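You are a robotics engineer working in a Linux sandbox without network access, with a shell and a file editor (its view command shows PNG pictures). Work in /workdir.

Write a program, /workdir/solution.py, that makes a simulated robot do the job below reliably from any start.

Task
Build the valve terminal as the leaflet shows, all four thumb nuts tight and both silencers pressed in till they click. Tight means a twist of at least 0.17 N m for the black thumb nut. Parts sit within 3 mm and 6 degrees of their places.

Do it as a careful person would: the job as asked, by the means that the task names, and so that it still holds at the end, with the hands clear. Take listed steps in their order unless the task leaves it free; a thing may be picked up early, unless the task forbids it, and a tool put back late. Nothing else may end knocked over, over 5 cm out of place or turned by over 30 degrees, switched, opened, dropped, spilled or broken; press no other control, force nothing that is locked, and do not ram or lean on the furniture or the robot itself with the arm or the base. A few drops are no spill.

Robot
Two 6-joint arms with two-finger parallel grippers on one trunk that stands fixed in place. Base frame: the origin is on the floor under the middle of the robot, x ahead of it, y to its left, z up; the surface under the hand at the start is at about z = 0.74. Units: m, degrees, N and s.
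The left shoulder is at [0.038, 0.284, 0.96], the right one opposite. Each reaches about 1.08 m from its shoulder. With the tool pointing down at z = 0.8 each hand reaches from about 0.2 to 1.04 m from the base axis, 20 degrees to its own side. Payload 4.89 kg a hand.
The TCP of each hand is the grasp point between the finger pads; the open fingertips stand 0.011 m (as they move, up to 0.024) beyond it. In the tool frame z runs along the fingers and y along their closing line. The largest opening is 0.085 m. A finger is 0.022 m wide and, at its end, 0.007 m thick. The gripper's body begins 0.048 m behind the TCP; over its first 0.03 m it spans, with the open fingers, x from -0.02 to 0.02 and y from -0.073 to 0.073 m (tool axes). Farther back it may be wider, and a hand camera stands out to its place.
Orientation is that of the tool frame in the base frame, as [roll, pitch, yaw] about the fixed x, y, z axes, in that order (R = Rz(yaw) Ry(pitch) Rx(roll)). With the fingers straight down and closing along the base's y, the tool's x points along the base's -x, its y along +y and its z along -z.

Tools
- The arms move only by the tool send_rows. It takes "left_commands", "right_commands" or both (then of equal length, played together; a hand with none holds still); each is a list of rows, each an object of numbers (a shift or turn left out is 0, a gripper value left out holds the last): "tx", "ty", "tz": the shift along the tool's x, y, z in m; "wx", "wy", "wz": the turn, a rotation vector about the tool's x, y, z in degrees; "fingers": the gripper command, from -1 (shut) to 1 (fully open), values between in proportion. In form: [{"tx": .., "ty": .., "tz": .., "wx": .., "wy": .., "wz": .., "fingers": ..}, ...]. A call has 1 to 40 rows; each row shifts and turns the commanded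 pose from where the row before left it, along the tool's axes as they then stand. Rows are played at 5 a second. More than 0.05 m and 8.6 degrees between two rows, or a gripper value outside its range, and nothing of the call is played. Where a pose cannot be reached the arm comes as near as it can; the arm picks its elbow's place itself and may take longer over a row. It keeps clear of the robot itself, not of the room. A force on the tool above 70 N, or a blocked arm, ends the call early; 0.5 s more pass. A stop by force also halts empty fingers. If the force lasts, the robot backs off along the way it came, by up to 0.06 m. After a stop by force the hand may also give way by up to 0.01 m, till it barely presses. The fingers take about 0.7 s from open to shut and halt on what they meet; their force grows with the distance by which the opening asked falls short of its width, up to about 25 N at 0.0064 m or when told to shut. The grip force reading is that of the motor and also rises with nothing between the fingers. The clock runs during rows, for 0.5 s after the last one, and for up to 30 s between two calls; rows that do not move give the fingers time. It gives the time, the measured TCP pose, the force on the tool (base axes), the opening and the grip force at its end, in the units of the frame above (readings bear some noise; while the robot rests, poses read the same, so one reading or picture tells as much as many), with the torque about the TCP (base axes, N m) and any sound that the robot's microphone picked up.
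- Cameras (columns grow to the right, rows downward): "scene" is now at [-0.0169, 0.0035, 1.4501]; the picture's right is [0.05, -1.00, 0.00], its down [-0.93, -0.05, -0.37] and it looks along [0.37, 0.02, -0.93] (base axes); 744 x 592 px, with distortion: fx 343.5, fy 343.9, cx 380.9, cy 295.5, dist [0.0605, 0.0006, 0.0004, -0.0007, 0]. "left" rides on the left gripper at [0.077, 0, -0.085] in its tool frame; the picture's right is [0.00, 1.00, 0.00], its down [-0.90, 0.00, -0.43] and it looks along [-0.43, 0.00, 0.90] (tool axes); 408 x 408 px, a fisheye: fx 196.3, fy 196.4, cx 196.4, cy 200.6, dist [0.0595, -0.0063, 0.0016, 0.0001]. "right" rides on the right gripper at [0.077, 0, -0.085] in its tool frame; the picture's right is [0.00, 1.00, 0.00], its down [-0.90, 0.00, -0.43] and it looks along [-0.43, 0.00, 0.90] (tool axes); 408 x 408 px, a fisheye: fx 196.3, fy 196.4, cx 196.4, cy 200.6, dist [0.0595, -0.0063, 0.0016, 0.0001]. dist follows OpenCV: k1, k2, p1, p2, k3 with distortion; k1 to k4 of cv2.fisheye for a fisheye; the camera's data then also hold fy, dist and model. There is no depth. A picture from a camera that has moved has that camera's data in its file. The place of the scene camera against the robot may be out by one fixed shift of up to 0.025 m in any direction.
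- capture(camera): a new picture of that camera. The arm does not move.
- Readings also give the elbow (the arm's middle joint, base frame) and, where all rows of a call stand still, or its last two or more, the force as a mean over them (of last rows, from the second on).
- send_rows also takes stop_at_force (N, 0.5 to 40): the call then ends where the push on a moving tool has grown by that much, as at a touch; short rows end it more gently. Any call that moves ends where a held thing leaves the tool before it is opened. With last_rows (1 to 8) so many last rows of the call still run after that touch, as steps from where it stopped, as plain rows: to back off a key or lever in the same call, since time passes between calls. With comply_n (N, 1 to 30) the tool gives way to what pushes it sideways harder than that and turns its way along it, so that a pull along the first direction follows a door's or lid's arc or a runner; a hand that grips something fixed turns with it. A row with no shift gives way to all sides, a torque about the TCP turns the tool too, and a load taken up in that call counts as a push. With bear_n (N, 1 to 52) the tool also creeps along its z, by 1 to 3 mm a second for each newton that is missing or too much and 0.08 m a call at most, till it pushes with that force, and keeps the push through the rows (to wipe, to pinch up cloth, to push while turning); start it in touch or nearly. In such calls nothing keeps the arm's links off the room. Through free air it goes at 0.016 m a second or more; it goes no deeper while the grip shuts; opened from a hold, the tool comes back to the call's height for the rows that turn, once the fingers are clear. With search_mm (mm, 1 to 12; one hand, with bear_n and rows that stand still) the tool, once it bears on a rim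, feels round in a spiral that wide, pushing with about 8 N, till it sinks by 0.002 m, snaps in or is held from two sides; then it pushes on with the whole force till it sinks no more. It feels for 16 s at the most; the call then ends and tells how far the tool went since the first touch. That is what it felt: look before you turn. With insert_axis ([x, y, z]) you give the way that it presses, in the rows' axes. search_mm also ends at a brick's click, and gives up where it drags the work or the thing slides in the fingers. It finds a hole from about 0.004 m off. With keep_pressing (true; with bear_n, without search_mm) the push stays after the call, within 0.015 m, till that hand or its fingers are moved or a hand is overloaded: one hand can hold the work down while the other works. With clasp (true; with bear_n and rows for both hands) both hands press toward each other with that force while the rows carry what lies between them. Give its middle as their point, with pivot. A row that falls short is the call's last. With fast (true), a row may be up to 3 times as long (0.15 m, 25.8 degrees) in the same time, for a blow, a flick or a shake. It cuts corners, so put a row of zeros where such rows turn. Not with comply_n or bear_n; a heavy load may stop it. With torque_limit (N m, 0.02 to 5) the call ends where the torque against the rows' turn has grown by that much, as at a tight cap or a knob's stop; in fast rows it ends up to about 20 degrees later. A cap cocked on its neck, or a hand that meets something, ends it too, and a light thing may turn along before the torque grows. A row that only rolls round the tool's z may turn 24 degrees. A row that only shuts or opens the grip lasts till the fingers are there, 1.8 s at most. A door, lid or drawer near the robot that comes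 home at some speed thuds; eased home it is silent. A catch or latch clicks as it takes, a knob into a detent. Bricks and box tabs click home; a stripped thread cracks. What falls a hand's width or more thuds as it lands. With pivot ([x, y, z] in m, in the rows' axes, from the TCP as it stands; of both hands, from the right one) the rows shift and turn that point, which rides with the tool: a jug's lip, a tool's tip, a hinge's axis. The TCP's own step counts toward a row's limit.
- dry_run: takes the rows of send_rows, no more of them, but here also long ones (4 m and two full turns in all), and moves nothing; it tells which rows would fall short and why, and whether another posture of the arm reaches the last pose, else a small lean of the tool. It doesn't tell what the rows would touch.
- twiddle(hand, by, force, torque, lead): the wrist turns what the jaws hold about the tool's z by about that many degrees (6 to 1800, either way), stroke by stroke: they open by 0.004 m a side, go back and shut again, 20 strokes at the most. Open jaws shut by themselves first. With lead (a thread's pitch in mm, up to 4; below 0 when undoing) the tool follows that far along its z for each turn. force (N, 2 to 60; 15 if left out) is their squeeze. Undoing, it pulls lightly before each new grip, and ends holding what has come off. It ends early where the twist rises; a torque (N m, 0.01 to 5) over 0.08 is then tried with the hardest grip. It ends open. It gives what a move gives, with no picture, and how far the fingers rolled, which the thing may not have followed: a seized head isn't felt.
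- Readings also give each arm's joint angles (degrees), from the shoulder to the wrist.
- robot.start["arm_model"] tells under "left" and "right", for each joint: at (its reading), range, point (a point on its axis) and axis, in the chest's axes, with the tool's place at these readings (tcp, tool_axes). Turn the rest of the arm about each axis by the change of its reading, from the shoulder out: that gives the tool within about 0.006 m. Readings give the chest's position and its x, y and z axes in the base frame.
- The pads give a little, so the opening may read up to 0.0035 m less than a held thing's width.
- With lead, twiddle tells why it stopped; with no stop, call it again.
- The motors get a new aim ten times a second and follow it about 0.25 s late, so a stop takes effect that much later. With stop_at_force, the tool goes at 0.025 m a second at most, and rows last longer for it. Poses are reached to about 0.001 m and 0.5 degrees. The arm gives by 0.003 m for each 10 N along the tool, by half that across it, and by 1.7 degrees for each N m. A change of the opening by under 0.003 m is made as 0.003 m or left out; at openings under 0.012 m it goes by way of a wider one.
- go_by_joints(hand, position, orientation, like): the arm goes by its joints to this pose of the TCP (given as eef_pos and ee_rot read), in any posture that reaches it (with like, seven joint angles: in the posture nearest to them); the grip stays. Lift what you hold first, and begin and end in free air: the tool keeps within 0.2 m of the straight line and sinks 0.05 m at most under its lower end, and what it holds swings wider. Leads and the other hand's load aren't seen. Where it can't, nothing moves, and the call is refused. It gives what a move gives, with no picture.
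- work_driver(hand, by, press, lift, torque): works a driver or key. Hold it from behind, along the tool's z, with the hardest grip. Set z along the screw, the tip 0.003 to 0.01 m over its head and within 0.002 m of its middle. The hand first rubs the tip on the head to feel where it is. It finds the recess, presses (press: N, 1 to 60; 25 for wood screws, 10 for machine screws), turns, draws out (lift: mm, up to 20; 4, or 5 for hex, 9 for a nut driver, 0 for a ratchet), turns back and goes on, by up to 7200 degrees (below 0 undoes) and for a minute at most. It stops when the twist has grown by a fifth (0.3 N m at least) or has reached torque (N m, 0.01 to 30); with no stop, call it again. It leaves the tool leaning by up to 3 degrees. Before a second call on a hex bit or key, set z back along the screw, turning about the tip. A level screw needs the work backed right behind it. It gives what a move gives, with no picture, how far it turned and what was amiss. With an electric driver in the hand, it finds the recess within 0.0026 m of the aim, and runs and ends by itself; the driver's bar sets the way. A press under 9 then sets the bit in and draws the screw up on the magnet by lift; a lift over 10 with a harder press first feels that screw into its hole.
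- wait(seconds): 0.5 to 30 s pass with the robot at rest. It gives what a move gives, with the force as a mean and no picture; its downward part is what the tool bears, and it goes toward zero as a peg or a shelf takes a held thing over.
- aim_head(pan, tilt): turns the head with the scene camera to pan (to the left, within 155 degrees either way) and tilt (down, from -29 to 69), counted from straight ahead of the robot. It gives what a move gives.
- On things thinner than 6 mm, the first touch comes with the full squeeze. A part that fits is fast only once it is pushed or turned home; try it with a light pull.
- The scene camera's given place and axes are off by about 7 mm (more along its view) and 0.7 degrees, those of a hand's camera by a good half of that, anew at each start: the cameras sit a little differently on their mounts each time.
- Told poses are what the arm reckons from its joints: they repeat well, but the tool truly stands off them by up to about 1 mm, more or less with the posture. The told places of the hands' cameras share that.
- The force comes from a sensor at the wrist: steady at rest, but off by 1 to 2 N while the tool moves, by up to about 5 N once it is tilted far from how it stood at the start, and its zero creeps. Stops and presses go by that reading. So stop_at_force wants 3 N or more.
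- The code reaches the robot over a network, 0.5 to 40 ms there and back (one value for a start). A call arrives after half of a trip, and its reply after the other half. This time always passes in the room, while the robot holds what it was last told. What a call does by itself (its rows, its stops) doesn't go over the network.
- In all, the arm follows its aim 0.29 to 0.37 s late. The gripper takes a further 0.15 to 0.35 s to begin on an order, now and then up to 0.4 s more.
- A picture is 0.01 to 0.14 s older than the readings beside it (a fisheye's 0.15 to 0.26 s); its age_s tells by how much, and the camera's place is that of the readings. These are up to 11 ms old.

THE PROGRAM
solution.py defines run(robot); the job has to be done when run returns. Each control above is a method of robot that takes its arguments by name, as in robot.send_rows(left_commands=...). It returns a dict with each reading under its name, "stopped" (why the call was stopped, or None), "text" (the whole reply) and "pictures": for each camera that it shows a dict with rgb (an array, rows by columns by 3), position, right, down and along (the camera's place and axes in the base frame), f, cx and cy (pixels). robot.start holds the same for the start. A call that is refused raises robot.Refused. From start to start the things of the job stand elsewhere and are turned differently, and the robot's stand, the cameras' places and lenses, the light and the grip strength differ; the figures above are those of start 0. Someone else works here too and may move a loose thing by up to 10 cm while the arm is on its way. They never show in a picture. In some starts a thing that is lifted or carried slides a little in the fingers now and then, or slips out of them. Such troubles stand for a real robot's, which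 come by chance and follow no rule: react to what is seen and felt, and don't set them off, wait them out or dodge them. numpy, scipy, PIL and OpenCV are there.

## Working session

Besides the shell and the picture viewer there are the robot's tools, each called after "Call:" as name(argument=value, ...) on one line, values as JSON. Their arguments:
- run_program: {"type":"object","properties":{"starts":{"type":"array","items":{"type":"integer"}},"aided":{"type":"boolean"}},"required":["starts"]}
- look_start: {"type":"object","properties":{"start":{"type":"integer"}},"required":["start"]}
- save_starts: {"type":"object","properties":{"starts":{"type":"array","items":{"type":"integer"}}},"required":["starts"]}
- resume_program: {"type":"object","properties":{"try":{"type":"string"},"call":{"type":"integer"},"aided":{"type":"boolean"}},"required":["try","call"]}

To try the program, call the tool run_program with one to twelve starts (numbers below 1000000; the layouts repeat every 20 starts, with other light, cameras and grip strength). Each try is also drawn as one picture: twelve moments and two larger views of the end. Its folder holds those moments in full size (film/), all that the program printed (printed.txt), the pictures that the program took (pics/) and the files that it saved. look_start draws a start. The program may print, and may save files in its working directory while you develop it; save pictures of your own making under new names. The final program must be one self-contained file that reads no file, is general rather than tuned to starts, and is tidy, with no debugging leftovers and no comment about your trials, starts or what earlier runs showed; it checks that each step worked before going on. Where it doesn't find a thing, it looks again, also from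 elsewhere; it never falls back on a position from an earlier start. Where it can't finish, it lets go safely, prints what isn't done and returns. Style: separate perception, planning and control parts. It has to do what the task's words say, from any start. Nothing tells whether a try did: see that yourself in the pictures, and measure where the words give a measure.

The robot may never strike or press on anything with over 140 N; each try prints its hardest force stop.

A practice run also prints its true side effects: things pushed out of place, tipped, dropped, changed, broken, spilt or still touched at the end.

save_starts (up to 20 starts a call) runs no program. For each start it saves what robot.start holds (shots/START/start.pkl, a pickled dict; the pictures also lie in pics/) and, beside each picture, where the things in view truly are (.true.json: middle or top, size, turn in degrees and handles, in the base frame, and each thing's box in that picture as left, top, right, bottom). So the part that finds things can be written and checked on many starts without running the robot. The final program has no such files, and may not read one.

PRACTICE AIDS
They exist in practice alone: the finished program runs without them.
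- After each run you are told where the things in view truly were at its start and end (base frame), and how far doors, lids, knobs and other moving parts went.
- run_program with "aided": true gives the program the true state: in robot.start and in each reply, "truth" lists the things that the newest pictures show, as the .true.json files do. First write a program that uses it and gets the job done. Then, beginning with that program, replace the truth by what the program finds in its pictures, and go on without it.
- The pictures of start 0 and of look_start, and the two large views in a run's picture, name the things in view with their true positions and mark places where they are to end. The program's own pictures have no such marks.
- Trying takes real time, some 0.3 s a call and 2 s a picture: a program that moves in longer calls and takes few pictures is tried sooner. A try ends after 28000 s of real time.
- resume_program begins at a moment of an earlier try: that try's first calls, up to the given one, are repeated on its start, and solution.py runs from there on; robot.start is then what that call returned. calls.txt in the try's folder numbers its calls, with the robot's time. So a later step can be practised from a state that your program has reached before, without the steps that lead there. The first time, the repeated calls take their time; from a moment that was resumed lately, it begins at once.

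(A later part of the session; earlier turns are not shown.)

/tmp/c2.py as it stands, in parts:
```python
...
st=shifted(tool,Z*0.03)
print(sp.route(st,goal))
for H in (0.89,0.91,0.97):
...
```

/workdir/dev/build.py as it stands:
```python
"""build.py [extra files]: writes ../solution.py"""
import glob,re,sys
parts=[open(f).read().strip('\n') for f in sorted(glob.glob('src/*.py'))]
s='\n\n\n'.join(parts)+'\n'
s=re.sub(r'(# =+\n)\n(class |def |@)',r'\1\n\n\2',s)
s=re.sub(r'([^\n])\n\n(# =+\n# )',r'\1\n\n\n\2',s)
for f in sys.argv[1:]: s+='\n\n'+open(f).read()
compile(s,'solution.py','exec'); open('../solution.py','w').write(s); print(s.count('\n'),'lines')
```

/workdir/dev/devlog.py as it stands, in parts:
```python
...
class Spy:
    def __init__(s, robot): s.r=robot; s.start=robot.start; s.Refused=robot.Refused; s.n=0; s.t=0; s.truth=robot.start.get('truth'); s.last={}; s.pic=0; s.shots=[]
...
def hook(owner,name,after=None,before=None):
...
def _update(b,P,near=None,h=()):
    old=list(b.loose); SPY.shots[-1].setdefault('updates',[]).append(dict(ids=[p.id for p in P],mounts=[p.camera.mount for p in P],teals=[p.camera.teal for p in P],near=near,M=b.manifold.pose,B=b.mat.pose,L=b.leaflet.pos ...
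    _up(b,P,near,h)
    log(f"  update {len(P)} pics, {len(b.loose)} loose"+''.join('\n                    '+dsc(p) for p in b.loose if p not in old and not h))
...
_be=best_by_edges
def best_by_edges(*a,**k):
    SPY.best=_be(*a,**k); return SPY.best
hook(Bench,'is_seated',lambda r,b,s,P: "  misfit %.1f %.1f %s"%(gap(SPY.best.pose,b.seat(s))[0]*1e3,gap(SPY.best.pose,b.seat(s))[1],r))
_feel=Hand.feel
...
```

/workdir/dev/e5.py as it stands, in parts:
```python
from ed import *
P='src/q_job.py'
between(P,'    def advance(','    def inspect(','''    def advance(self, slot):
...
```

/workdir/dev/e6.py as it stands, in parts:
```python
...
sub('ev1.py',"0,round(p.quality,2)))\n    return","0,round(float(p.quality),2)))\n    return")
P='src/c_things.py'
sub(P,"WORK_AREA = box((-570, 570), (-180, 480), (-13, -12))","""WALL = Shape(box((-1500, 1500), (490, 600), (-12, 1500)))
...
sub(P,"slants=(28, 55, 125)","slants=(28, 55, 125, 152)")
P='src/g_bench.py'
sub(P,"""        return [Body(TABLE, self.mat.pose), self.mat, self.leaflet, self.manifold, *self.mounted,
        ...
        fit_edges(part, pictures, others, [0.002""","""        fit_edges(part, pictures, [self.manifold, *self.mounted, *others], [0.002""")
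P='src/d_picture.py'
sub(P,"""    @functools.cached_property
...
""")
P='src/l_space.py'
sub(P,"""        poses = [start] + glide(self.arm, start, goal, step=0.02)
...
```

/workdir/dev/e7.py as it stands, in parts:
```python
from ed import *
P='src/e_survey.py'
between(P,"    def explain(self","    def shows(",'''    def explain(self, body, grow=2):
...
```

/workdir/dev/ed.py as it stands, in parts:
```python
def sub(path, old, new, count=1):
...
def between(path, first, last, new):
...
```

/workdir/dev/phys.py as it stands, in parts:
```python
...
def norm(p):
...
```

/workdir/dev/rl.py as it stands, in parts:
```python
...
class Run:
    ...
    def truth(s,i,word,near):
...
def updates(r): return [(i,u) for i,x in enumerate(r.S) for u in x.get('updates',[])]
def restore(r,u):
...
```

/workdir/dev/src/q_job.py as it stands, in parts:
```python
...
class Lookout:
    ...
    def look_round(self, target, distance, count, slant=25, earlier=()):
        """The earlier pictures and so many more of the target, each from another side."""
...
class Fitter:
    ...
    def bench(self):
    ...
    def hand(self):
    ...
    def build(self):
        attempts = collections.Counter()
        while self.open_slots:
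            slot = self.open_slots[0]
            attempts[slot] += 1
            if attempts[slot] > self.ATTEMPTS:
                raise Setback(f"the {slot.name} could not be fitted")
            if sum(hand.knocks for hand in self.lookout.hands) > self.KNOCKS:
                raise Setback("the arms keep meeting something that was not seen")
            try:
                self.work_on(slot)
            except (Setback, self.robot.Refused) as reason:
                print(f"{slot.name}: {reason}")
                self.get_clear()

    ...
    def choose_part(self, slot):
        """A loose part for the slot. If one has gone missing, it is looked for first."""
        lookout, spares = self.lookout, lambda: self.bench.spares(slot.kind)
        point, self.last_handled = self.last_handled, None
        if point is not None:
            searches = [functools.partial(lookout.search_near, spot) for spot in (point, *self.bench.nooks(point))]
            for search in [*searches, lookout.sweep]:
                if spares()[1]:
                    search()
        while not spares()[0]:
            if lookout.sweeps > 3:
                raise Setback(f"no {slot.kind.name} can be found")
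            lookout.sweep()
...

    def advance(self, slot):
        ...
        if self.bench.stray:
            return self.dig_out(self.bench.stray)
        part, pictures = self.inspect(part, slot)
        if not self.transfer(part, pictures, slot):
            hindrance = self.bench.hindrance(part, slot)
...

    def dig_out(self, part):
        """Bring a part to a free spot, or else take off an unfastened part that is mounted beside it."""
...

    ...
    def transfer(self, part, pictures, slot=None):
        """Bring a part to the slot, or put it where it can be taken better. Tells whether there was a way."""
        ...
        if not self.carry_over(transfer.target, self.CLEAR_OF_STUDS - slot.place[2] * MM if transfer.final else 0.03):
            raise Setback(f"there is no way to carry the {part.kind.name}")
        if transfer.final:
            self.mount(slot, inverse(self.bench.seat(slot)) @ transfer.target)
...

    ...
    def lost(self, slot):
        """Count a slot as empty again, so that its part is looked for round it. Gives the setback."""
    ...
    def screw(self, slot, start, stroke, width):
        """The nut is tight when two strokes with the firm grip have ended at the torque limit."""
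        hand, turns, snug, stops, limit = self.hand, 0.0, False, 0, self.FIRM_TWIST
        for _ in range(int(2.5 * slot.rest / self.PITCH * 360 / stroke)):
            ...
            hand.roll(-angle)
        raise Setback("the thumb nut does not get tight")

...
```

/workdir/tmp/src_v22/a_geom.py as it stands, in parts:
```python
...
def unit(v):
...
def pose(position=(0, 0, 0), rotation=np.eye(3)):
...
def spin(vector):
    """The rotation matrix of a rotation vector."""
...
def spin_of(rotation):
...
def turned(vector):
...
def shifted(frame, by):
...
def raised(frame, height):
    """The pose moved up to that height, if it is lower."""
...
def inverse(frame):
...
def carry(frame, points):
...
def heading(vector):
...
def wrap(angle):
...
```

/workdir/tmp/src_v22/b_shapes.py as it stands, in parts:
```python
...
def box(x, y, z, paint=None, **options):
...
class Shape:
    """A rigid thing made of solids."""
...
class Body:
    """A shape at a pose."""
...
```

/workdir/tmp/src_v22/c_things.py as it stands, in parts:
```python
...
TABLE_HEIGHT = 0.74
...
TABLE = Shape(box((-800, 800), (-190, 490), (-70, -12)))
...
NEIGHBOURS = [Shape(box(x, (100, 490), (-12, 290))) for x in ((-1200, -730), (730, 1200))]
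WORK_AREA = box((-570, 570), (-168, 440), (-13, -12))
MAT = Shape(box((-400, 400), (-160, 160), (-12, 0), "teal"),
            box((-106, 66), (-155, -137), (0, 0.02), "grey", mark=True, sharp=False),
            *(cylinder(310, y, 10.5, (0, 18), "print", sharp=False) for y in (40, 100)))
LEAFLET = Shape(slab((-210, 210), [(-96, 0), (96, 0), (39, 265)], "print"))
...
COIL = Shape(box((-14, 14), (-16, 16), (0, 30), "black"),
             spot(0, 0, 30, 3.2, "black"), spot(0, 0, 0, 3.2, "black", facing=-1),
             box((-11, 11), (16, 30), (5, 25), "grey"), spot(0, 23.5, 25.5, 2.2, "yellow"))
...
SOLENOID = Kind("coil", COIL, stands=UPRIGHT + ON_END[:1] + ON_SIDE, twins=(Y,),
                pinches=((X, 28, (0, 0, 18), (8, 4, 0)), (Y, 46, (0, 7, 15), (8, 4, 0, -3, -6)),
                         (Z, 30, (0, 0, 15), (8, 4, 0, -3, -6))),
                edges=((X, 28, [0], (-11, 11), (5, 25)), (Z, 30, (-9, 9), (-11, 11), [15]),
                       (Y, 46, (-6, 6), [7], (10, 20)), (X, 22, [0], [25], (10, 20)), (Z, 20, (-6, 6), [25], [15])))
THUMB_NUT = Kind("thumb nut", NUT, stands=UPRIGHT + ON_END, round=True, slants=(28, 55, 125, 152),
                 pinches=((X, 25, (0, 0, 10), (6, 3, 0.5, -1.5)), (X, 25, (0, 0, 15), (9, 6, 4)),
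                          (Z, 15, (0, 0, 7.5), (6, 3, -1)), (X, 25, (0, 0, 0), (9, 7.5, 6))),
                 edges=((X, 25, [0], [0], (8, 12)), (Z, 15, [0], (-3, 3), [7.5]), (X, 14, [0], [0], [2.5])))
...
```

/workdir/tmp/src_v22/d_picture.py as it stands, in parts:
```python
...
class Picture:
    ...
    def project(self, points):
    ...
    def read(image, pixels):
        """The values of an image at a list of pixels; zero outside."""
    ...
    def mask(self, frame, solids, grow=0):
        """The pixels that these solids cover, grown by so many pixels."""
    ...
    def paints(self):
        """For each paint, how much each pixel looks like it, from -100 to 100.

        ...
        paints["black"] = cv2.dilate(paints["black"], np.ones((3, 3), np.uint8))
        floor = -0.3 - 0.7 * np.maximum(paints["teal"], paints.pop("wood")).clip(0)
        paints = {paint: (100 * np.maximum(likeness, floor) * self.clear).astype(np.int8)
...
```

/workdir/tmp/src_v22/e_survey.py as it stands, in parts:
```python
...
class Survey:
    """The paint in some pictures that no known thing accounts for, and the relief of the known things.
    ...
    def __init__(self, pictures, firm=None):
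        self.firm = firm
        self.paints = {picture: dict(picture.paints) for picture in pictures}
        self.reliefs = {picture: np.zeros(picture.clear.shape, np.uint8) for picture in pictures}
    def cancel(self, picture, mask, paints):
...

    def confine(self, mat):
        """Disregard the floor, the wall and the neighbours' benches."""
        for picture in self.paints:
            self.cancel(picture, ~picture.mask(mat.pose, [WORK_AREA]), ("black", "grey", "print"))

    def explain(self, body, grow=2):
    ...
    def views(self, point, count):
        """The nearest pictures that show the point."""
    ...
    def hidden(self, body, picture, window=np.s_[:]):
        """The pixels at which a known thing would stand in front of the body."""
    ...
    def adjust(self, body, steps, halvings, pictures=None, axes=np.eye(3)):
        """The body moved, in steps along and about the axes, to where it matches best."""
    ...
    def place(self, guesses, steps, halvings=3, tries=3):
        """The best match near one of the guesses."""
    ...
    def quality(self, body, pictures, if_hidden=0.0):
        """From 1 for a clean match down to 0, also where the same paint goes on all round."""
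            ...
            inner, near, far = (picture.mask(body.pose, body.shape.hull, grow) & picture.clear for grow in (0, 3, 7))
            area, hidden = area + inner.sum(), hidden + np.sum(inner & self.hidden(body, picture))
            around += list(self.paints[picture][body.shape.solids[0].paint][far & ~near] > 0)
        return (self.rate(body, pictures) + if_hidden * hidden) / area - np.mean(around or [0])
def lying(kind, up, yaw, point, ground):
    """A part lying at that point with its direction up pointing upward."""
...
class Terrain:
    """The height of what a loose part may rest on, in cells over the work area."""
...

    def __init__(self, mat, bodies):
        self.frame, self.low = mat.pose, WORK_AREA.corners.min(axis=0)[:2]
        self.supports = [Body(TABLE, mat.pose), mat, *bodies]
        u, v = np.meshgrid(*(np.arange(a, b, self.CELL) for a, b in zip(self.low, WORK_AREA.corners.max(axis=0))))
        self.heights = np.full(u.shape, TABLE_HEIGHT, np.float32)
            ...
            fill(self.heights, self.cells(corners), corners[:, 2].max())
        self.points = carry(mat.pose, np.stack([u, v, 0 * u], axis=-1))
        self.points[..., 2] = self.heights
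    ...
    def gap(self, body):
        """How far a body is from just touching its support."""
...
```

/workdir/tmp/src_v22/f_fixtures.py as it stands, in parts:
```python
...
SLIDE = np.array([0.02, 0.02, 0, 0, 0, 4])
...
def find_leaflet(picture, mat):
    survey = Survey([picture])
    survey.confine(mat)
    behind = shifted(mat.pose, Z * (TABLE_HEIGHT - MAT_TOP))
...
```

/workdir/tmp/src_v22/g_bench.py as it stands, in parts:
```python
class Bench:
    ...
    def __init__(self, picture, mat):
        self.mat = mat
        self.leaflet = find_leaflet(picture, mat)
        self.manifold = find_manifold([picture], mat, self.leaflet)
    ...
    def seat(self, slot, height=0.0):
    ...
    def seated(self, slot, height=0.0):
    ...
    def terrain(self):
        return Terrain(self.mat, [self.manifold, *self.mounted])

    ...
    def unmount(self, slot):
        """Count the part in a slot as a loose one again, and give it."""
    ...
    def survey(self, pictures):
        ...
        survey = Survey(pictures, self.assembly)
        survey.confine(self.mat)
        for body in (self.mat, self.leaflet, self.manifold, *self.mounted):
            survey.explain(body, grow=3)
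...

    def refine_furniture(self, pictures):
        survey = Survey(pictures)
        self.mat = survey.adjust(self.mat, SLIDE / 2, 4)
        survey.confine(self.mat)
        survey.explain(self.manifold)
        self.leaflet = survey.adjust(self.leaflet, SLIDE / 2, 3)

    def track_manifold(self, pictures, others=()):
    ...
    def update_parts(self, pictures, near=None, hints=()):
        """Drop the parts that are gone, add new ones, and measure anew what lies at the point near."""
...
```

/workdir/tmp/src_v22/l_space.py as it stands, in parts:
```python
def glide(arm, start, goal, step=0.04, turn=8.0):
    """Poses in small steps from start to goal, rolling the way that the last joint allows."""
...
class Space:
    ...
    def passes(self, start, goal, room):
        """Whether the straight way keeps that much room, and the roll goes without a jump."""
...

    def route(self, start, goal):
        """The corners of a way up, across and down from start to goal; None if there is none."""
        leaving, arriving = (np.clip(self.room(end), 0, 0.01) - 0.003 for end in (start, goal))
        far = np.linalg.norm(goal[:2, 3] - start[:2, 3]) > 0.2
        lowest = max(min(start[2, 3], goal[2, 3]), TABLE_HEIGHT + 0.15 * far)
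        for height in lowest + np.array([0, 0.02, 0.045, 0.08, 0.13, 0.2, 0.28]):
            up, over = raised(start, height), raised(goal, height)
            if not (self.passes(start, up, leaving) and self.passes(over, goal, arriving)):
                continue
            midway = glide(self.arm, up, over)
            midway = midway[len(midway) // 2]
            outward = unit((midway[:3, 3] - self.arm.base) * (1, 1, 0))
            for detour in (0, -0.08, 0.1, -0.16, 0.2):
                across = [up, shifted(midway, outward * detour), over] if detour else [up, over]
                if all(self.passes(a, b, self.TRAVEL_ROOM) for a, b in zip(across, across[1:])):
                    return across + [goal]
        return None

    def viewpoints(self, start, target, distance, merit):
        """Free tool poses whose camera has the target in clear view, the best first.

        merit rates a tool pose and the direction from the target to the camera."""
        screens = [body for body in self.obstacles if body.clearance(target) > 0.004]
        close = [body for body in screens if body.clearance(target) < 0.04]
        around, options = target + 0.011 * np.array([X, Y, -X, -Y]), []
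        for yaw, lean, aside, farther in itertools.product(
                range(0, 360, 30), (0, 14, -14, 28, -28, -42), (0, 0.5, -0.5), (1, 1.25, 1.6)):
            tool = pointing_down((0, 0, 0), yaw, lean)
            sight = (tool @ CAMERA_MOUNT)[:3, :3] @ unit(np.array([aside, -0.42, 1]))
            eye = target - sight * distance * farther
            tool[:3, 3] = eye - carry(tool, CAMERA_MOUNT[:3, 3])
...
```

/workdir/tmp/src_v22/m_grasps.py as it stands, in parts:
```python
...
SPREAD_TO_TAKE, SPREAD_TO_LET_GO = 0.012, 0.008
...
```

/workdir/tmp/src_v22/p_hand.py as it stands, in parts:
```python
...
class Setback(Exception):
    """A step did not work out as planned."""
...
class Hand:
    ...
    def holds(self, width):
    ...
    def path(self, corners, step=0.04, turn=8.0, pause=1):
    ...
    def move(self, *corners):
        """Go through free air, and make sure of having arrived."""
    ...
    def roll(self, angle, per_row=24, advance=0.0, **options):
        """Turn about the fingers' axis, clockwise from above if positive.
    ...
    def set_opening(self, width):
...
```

```bash
cd /workdir/dev; cat > /tmp/c5.py <<'E'
import sys; sys.path.insert(0,'/workdir/dev')
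exec(open('rl.py').read())
for name in sys.argv[1:]:
    r=Run(name); i,u=updates(r)[0]; b,P,near,h=restore(r,u); res=[]
    ys=np.arange(-0.26,-0.155,0.002)
    for x0 in (-0.5,-0.3,0,0.3,0.5):
        tot=np.zeros(len(ys)); cnt=np.zeros(len(ys))
        pts=carry(b.mat.pose,np.array([[x,y,-0.012] for y in ys for x in x0+np.arange(-0.04,0.04,0.01)]))
        for p in P:
            px=p.project(pts); ok=p.read(p.clear,px); v=np.maximum(p.read(p.paints['grey'],px),p.read(p.paints['black'],px))>0
            tot+=(v*ok).reshape(len(ys),-1).sum(1); cnt+=ok.reshape(len(ys),-1).sum(1)
        f=tot/np.maximum(cnt,1); k=np.argmax(np.cumsum(f-0.5)); res.append(round(ys[k]*1e3))
    print(name,res,np.round(b.mat.pose[:2,3],3),round(heading(b.mat.pose[:3,0]),1),flush=True)
E
(OMP_NUM_THREADS=1 python /tmp/c5.py 026_start40 026_start44 026_start46 026_start49 026_start52 026_start55 026_start58 &  OMP_NUM_THREADS=1 python /tmp/c5.py 028_start121 027_start102 027_start103 027_start105 027_start107 027_start110 027_start116; wait)
```

```text
026_start40 [-184, -184, -186, -184, -184] [0.382 0.031] -90.0
028_start121 [-178, -184, -194, -204, -210] [0.541 0.064] -88.2
026_start44 [-186, -186, -186, -186, -186] [0.532 0.081] -90.0
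027_start102 [-178, -182, -190, -196, -202] [ 0.387 -0.141] -88.6
026_start46 [-180, -182, -186, -188, -190] [0.432 0.031] -89.5
027_start103 [-186, -186, -186, -186, -186] [0.532 0.079] -90.0
027_start105 [-184, -184, -186, -186, -186] [ 0.383 -0.02 ] -90.0
026_start49 [-186, -186, -186, -186, -188] [0.433 0.031] -89.9
026_start52 [-180, -180, -182, -182, -180] [ 0.379 -0.016] -90.0
027_start107 [-234, -222, -206, -186, -174] [ 0.451 -0.037] -93.4
027_start110 [-180, -184, -188, -196, -198] [ 0.686 -0.054] -88.8
026_start55 [-184, -184, -186, -186, -184] [0.382 0.031] -90.0
027_start116 [-194, -198, -202, -206, -210] [0.648 0.086] -89.1
026_start58 [-186, -186, -186, -186, -186] [ 0.432 -0.02 ] -90.0
```

```bash
cd /workdir/dev; cat > /tmp/e1.py <<'E'
import sys; sys.path.insert(0,'/workdir/dev')
from ed import *
# table edge
sub('src/c_things.py','''WORK_AREA = box((-570, 570), (-168, 440), (-13, -12))
''','''WORK_AREA = box((-570, 570), (-168, 440), (-13, -12))
BRINK = Shape(*(box((-500, 500), y, (-12.02, -12), paint)
                for y, paint in (((-220, -171), "grey"), ((-171, -159), "wood"))))
''')
sub('src/d_picture.py','paints.pop("wood")','paints["wood"]')
sub('src/e_survey.py','''    def confine(self, mat):
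        """Disregard the floor, the wall and the neighbours' benches."""
        for picture in self.paints:
            self.cancel(picture, ~picture.mask(mat.pose, [WORK_AREA]), ("black", "grey", "print"))
''','''    def confine(self, frame):
        """Disregard what lies beyond the work area: the floor, the wall and the neighbours' benches."""
        for picture in self.paints:
            self.cancel(picture, ~picture.mask(frame, [WORK_AREA]), ("black", "grey", "print"))
''')
sub('src/e_survey.py','''    def __init__(self, mat, bodies):
        self.frame, self.low = mat.pose, WORK_AREA.corners.min(axis=0)[:2]
        self.supports = [Body(TABLE, mat.pose), mat, *bodies]
''','''    def __init__(self, frame, bodies):
        self.frame, self.low = frame, WORK_AREA.corners.min(axis=0)[:2]
        self.supports = [Body(TABLE, frame), *bodies]
''')
sub('src/e_survey.py','self.points = carry(mat.pose, np.stack','self.points = carry(frame, np.stack')
sub('src/f_fixtures.py','survey.confine(mat)','survey.confine(mat.pose)',2)
sub('src/g_bench.py','''        self.mat = mat
''','''        self.mat, self.area = mat, mat.pose
''')
sub('src/g_bench.py','Terrain(self.mat, [self.manifold, *self.mounted])','Terrain(self.area, [self.mat, self.manifold, *self.mounted])')
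sub('src/g_bench.py','''        survey.confine(self.mat)
        for body''','''        survey.confine(self.area)
        for body''')
sub('src/g_bench.py','''    def refine_furniture(self, pictures):
        survey = Survey(pictures)
        self.mat = survey.adjust(self.mat, SLIDE / 2, 4)
        survey.confine(self.mat)
''','''    def refine_furniture(self, pictures):
        """Measure the mat and the leaflet anew, and lay the work area along the table's front edge."""
        survey = Survey(pictures)
        self.mat = survey.adjust(self.mat, SLIDE / 2, 4)
        self.area = survey.adjust(Body(BRINK, self.mat.pose), np.array([0.008, 0, 0, 0, 0, 1]), 2).pose
        survey.confine(self.area)
''')
# swung coil
sub('src/g_bench.py','''

def best_by_edges(''','''
    def measure_coil(self, slot, pictures):
        """The pose of a mounted coil, which is free to swing round its stud until its nut is tight."""
        guesses = [Body(COIL, self.seat(slot) @ turned(Z * yaw)) for yaw in sorted(range(-90, 91, 5), key=abs)]
        others = [self.manifold, *(self.seated(other, height) for other, height in self.filled.items() if other is not slot)]
        return best_by_edges(guesses, pictures, others, [0.001, 0.001, 0.0005, 0.1, 0.1, 3]).pose


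def best_by_edges(''')
E
python /tmp/e1.py; sed -i 's/b.mat=Body(MAT,u\[.B.\]);/b.mat=Body(MAT,u["B"]); b.area=u.get("A",u["B"]);/' rl.py; sed -i "s/B=b.mat.pose,/B=b.mat.pose,A=b.area,/" devlog.py
cat > /tmp/c6.py <<'E'
import sys; sys.path.insert(0,'/workdir/dev')
exec(open('rl.py').read())
for name in sys.argv[1:]:
    r=Run(name); i,u=updates(r)[0]; b,P,near,h=restore(r,u); t0=time.time()
    b.refine_furniture(P)
    e=[round(carry(inverse(b.mat.pose)@b.area,(x,-0.171,0))[1]*1e3) for x in (-0.5,0,0.5)]
    b.update_parts(P); front=[f"{p.kind.name} y{carry(inverse(b.mat.pose),p.middle)[1]*1e3:.0f} q{p.quality:.2f}" for p in b.loose if carry(inverse(b.mat.pose),p.middle)[1]<-0.15]
    print(name,e,round(heading(b.area[:3,0]),1),len(b.loose),front,round(time.time()-t0),flush=True)
E
(OMP_NUM_THREADS=1 python /tmp/c6.py 026_start40 026_start44 026_start46 026_start49 026_start52 026_start55 026_start58 &  OMP_NUM_THREADS=1 python /tmp/c6.py 028_start121 027_start102 027_start103 027_start105 027_start107 027_start110 027_start116; wait)
```

```text
028_start121 [-178, -193, -208] -90.0 13 [] 103
026_start40 [-183, -183, -183] -90.0 13 [] 105
027_start102 [-176, -187, -198] -89.9 13 [] 65
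026_start44 [-185, -185, -185] -90.0 13 [] 88
027_start103 [-185, -185, -185] -90.0 13 [] 49
026_start46 [-181, -185, -189] -90.0 13 [] 45
027_start105 [-183, -183, -183] -90.0 13 [] 38
027_start107 [-234, -203, -172] -89.9 13 [] 39
026_start49 [-185, -185, -185] -89.9 13 ['silencer y-152 q0.74'] 56
026_start52 [-179, -179, -179] -90.0 13 [] 36
027_start110 [-180, -189, -198] -89.8 13 ['thumb nut y-155 q0.71'] 43
026_start55 [-183, -183, -183] -90.0 13 [] 42
027_start116 [-192, -201, -210] -90.1 13 ['thumb nut y-156 q0.65', 'silencer y-158 q0.78'] 42
026_start58 [-185, -185, -185] -90.0 13 [] 45
```

```bash
cd /workdir/dev; ps aux --sort=-%cpu | head -5 | cut -c1-150; cat > /tmp/c7.py <<'E'
import sys; sys.path.insert(0,'/workdir/dev')
exec(open('rl.py').read())
r=Run('028_start121'); U=updates(r); i,u=U[0]; b,P,near,h=restore(r,u); [p.paints for p in P]; t0=time.time()
A=Survey(P).adjust(Body(BRINK, b.mat.pose), np.array([0.008, 0, 0, 0, 0, 1]), 2).pose; print('edge time',time.time()-t0)
for i,u in U:
    if i in (164,191):
        b,P,near,h=restore(r,u); b.area=A; old=list(b.loose); b.update_parts(P,near,h); print(i,[(p.kind.name,p.middle,round(p.quality,2)) for p in b.loose if p not in old])
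E
cat > /tmp/c8.py <<'E'
import sys; sys.path.insert(0,'/workdir/dev')
exec(open('rl.py').read())
for name in sys.argv[1:]:
    r=Run(name); out=[]; t0=time.time()
    for i,u in updates(r):
        if u['near'] is None or not any('coil' in k for k in u['filled']) or len(out)>24: continue
        b,P,near,h=restore(r,u); P=P[-2:]
        for slot in b.filled:
            if slot.kind is SOLENOID and not any(s.kind is THUMB_NUT and s.place[0]==slot.place[0] for s in b.filled) and np.linalg.norm((b.seated(slot).middle-near)[:2])<0.07:
                T=b.measure_coil(slot,P); t=r.truth(i,'coil',b.seated(slot).middle)
                out.append((i,round(spin_of((inverse(b.seat(slot))@T)[:3,:3])[2],1),round(wrap(t['yaw']-heading(b.manifold.pose[:3,0])))))
    print(name,round(time.time()-t0),' '.join(f'{a}:{b}/{c}' for a,b,c in out),flush=True)
E
(OMP_NUM_THREADS=1 python /tmp/c7.py; OMP_NUM_THREADS=1 python /tmp/c8.py 028_start123 028_start127 028_start128 ) &  OMP_NUM_THREADS=1 python /tmp/c8.py 028_start122 028_start125 028_start130 028_start134; wait
```

```text
USER       PID %CPU %MEM    VSZ   RSS TTY      STAT START   TIME COMMAND
root      2556  0.4  0.0      0     0 ?        I    07:36   4:40 [kdamond.0]
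root         1  0.4  0.3  67664 14596 ?        S<Ll 06:07   5:06 /process_api --firecracker-init --addr 0.0.0.0:2024 --max-ws-buffer-size 32768 --bloc
root        43  0.0  0.0      0     0 ?        SN   06:07   0:26 [khugepaged]
edge time 0.032335758209228516
164 []
191 []
028_start123 3 143:1.5/0
028_start127 0 
028_start128 5 108:0.4/0 110:-0.2/0 112:0.3/0
028_start122 39 89:-0.7/0 111:-4.6/-4 113:-2.5/-4 115:-3.5/-4 119:-11.7/-12 121:-12.2/-12 123:-12.7/-12 126:-12.6/-12 128:-12.2/-12 147:0.2/0 147:-12.3/-12 149:0.1/0 149:-12.0/-12 152:-0.5/0 152:-11.3/-12 155:1.2/0 155:-11.5/-12 158:-11.1/-12 158:-0.5/0 161:0.5/0 167:-0.1/0 243:-0.7/0 243:-11.7/-12 279:0.2/0
028_start125 25 159:1.0/0 162:1.3/0 162:-0.1/0 165:0.4/0 165:0.1/0 194:1.4/1 236:0.1/0 260:0.0/0 260:0.3/0 260:-1.1/0 263:0.1/0 263:1.3/0 266:-0.0/1 266:0.2/1 269:-0.0/0 340:-0.0/1 343:-0.3/1
028_start130 10 100:2.2/0 102:0.9/0 104:1.6/0 107:-0.1/0 109:1.0/0 143:-0.2/0 143:0.5/0
028_start134 3 170:-0.2/0 199:0.9/1
```

```bash
cd /workdir/dev; cat > /tmp/c7.py <<'E'
import sys; sys.path.insert(0,'/workdir/dev')
exec(open('rl.py').read())
r=Run('028_start121'); U=updates(r); i,u=U[0]; b,P,near,h=restore(r,u); [p.paints for p in P]; t0=time.time()
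A=Survey(P).adjust(Body(BRINK, b.mat.pose), np.array([0.008, 0, 0, 0, 0, 1]), 2).pose
c=np.array([0.347,-0.071,0.755]); t=r.truth(164,'coil',c); print(t)
_bp=best_pose
def best_pose(*a):
    p=_bp(*a); print('   cand',p.kind.name,p.middle,round(p.quality,2)); return p
for i,u in U:
    if i in (164,191):
        b,P,near,h=restore(r,u); b.area=A; s=b.survey(P); p=lying(SOLENOID,Z,t['yaw'],c,0.74); V=s.views(c,4)
        print(i,[v.id for v in V],[round(s.quality(p,[v]),2) for v in V],carry(inverse(A),p.middle))
        old=list(b.loose); b.update_parts(P,near,h); print(i,[(p.kind.name,p.middle,round(p.quality,2)) for p in b.loose if p not in old])
E
OMP_NUM_THREADS=1 python /tmp/c7.py
```

```text
{'name': 'solenoid coil', 'centre': [0.347, -0.071, 0.755], 'size': [0.028, 0.046, 0.03], 'yaw': 76.0, 'tilt': 0, 'foot_top_z': [0.74, 0.77]}
164 [164, 163, 162] [np.float64(0.43), np.float64(0.05), np.float64(0.19)] [ 0.129 -0.172  0.003]
   cand coil [ 0.347 -0.072  0.756] 0.2
   cand coil [ 0.347 -0.071  0.755] 0.22
164 []
191 [174, 183, 175, 184] [np.float64(0.16), np.float64(0.21), np.float64(0.19), np.float64(0.29)] [ 0.129 -0.172  0.003]
   cand coil [ 0.346 -0.07   0.754] 0.21
   cand coil [ 0.346 -0.07   0.754] 0.21
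191 []
```

```bash
cd /workdir/dev; cat > /tmp/e2.py <<'E'
import sys; sys.path.insert(0,'/workdir/dev')
from ed import *
sub('src/e_survey.py','''        self.firm = firm
''','''        self.firm, self.beyond = firm, {}
''')
sub('src/e_survey.py','''            self.cancel(picture, ~picture.mask(frame, [WORK_AREA]), ("black", "grey", "print"))
''','''            self.beyond[picture] = ~picture.mask(frame, [WORK_AREA])
            self.cancel(picture, self.beyond[picture], ("black", "grey", "print"))
''')
sub('src/e_survey.py','''            area, hidden = area + inner.sum(), hidden + np.sum(inner & self.hidden(body, picture))
''','''            area += inner.sum() - 0.7 * np.sum(inner & self.beyond.get(picture, False))
            hidden += np.sum(inner & self.hidden(body, picture))
''')
sub('src/g_bench.py','''        others = [self.manifold, *(self.seated(other, height) for other, height in self.filled.items() if other is not slot)]
        return best_by_edges(guesses, pictures, others, [0.001, 0.001, 0.0005, 0.1, 0.1, 3]).pose
''','''        others = [self.seated(other, height) for other, height in self.filled.items() if other is not slot]
        return best_by_edges(guesses, pictures, [self.manifold, *others], [0.001, 0.001, 0.0005, 0.1, 0.1, 3]).pose
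''')
# job
sub('src/q_job.py','''                raise Setback(f"the {slot.name} could not be fitted")''','''                raise RuntimeError(f"the {slot.name} could not be fitted")''')
sub('src/q_job.py','''                raise Setback("the arms keep meeting''','''                raise RuntimeError("the arms keep meeting''')
sub('src/q_job.py','''                raise Setback(f"no {slot.kind.name} can be found")''','''                raise RuntimeError(f"no {slot.kind.name} can be found")''')
sub('src/q_job.py','''            return self.dig_out(self.bench.stray)
        part, pictures''','''            return self.dig_out(self.bench.stray)
        self.check_coil_under(slot)
        part, pictures''')
sub('src/q_job.py','''    def dig_out(self, part):''','''    def check_coil_under(self, slot):
        """A coil that has been swung round its stud counts as a loose part again, so that it is mounted anew."""
        for below in [other for other in self.bench.filled if other.kind is SOLENOID]:
            if below.place[0] == slot.place[0]:
                frame = self.bench.measure_coil(below, self.lookout.look_round(self.bench.seated(below).middle, 0.2, 2))
                if gap(frame, self.bench.seat(below))[1] > 3.5:
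                    self.bench.unmount(below).pose = frame
                    raise Setback(f"the {below.name} has been turned")

    def dig_out(self, part):''')
sub('src/q_job.py','''            raise Setback(f"there is no way to carry the {part.kind.name}")
''','''            self.failed_grasps.append(part.pose @ transfer.grasp.pose)
            raise Setback(f"there is no way to carry the {part.kind.name}")
''')
between('src/q_job.py','''        hand, turns, snug, stops, limit =''','''        raise Setback("the thumb nut does not get tight")''','''        hand, heights, snug, stops, limit = self.hand, self.bench.filled, False, 0, self.FIRM_TWIST
        for _ in range(int(2.5 * slot.rest / self.PITCH * 360 / stroke)):
            hand.move(start)
            hand.set_opening(0 if snug else width - 0.0035)
            if not hand.holds(width):
                raise self.lost(slot)
            if snug:
                angle, resisted = hand.roll(min(stroke, 120), per_row=4, torque_limit=limit)
                stops += resisted
                limit = self.FIRM_TWIST if resisted else max(self.LEAST_TWIST, limit - 0.03)
            else:
                angle, resisted = hand.roll(stroke, advance=self.PITCH * stroke / 360, torque_limit=0.1)
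            heights[slot] -= self.PITCH * angle / 360
            if stops == 2 and heights[slot] > 2 * self.PITCH:
                raise Setback("the thumb nut binds before it is down")
            if stops == 2:
                return
            snug = resisted or stops > 0 or heights[slot] < -0.7 * self.PITCH
            hand.set_opening(width + SPREAD_TO_LET_GO)
            hand.roll(-angle)
''')
sub('src/q_job.py','''"""The nut is tight when two strokes with the firm grip have ended at the torque limit."""''','''"""The nut is tight when it is down and two strokes with the firm grip have ended at the torque limit."""''')
between('src/l_space.py','    def route(self, start, goal):','    def viewpoints(','''    def route(self, start, goal):
        """The corners of a way from start to goal, if need be with a first step aside; None if there is none."""
        sidesteps = [shifted(start, spin(Z * yaw) @ X * 0.05) for yaw in range(0, 360, 45)]
        room = max(self.room(start), -0.012)
        for first in [start, *sorted(sidesteps, key=lambda tool: -self.room(tool, 0.05))[:2]]:
            if first is start or room < self.TRAVEL_ROOM and self.passes(start, first, room - 0.003):
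                corners = self.arch(first, goal)
                if corners:
                    return [first, *corners]
        return None

    def arch(self, start, goal):
        """The corners of a way up, across and down from start to goal; None if there is none."""
        leaving, arriving = (np.clip(self.room(end), 0, 0.01) - 0.003 for end in (start, goal))
        far = np.linalg.norm(goal[:2, 3] - start[:2, 3]) > 0.2
        lowest = max(min(start[2, 3], goal[2, 3]), TABLE_HEIGHT + 0.15 * far)
        for height in lowest + np.array([0, 0.02, 0.045, 0.08, 0.13, 0.2, 0.28]):
            up, over = raised(start, height), raised(goal, height)
            if not (self.passes(start, up, leaving) and self.passes(over, goal, arriving)):
                continue
            midway = glide(self.arm, up, over)
            midway = midway[len(midway) // 2]
            outward = unit((midway[:3, 3] - self.arm.base) * (1, 1, 0))
            for detour in (0, -0.08, 0.1, -0.16, 0.2):
                across = [up, shifted(midway, outward * detour), over] if detour else [up, over]
                if all(self.passes(a, b, self.TRAVEL_ROOM) for a, b in zip(across, across[1:])):
                    return across + [goal]
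        return None

''')
E
python /tmp/e2.py; grep -n "def distance" -A22 src/b_shapes.py | head -70
```

```text
80:    def distance(self, points, limit):
81-        """How near the nearest of the points comes (negative inside), at most limit."""
82-        points = points[np.all((points > self.low - limit) & (points < self.high + limit), axis=1)]
83-        if not len(points):
84-            return limit
85-        heights = self.normals @ points.T - self.offsets[:, None]
86-        return min(limit, np.maximum.reduceat(heights, self.firsts, axis=0).min())
87-
88-
89-@dataclass(eq=False)
90-class Body:
91-    """A shape at a pose."""
92-    shape: Shape
93-    pose: np.ndarray
94-
95-    @property
96-    def middle(self):
97-        return carry(self.pose, self.shape.middle)
98-
99-    def moved(self, shift, turn=(0, 0, 0)):
100-        """The body shifted, and turned about its middle."""
101-        middle = self.middle
102-        return replace(self, pose=pose(middle + shift, spin(turn)) @ shifted(self.pose, -middle))
--
114:    def distance(self, other, limit):
115-        """The gap to another body (negative where they overlap), at most limit."""
116-        into = inverse(self.pose) @ other.pose
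117-        corners = carry(into, other.shape.corners)
118-        if np.any((corners.min(axis=0) > self.shape.high + limit) | (corners.max(axis=0) < self.shape.low - limit)):
119-            return limit
120-        return min(self.shape.distance(carry(into, other.shape.skin), limit),
121-                   other.shape.distance(carry(inverse(into), self.shape.skin), limit))
122-
123-
```

```bash
cd /workdir/dev; cat > /tmp/e3.py <<'E'
import sys; sys.path.insert(0,'/workdir/dev')
from ed import *
between('src/l_space.py','    def route(self, start, goal):','    def arch(','''    def route(self, start, goal):
        """The corners of a way from start to goal; None if there is none. Close to a thing, it may begin sideways."""
        corners, room = self.arch(start, goal), self.room(start, self.TRAVEL_ROOM)
        if corners or room == self.TRAVEL_ROOM:
            return corners
        steps = [shifted(start, spin(Z * yaw) @ X * 0.05) for yaw in range(0, 360, 45)]
        for aside in sorted(steps, key=lambda tool: -self.room(tool, 0.05))[:2]:
            if self.room(aside) > 0.008 and self.passes(start, aside, room - 0.003):
                corners = corners or self.arch(aside, goal)
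                if corners:
                    return [aside, *corners]
        return None

''')
sub('src/l_space.py','''                corners = corners or self.arch(aside, goal)''','''                corners = self.arch(aside, goal)''')
E
python /tmp/e3.py; sed -i 's/^print(sp.route(st,goal))/t0=time.time(); R=sp.route(st,goal); print(R and [x[:3,3] for x in R],time.time()-t0)/' /tmp/c2.py; OMP_NUM_THREADS=1 python /tmp/c2.py | tail -4 & OMP_NUM_THREADS=1 python /tmp/c7.py; wait
```

```text
[array([ 0.855, -0.132,  0.798]), array([ 0.855, -0.132,  0.91 ]), array([ 0.66 , -0.089,  0.91 ]), array([0.632, 0.013, 0.91 ]), array([0.632, 0.013, 0.85 ])] 0.23297572135925293
0.89 [-13, -16, -12, -5, -2, 2, 8, 18, 25, 30, 30, 30, 30, 30, 29, 19]
0.91 [-13, -10, -5, 0, 1, 7, 14, 22, 30, 30, 30, 30, 30, 30, 30, 27]
0.97 [4, 9, 8, 12, 14, 20, 30, 30, 30, 30, 30, 30, 30, 30, 30, 30]
{'name': 'solenoid coil', 'centre': [0.347, -0.071, 0.755], 'size': [0.028, 0.046, 0.03], 'yaw': 76.0, 'tilt': 0, 'foot_top_z': [0.74, 0.77]}
164 [164, 163, 162] [np.float64(0.69), np.float64(0.16), np.float64(0.36)] [ 0.129 -0.172  0.003]
   cand coil [ 0.347 -0.072  0.756] 0.39
164 [('coil', array([ 0.347, -0.072,  0.756]), np.float64(0.39))]
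191 [174, 183, 175, 184] [np.float64(0.37), np.float64(0.38), np.float64(0.34), np.float64(0.45)] [ 0.129 -0.172  0.003]
   cand coil [ 0.346 -0.07   0.754] 0.39
191 [('coil', array([ 0.346, -0.07 ,  0.754]), np.float64(0.39))]
```

```bash
cd /workdir/dev; awk 'length>120 {print FILENAME": "FNR}' src/*.py; cat >> devlog.py <<'E'
hook(Bench,'measure_coil',lambda r,b,s,P: "  coil swing %.1f"%gap(r,b.seat(s))[1])
E
python build.py devlog.py; cp -r src ../tmp/src_v23; free -m
```

```text
2299 lines
               total        used        free      shared  buff/cache   available
Mem:            3984         411        2944          13         884        3573
Swap:              0           0           0
```

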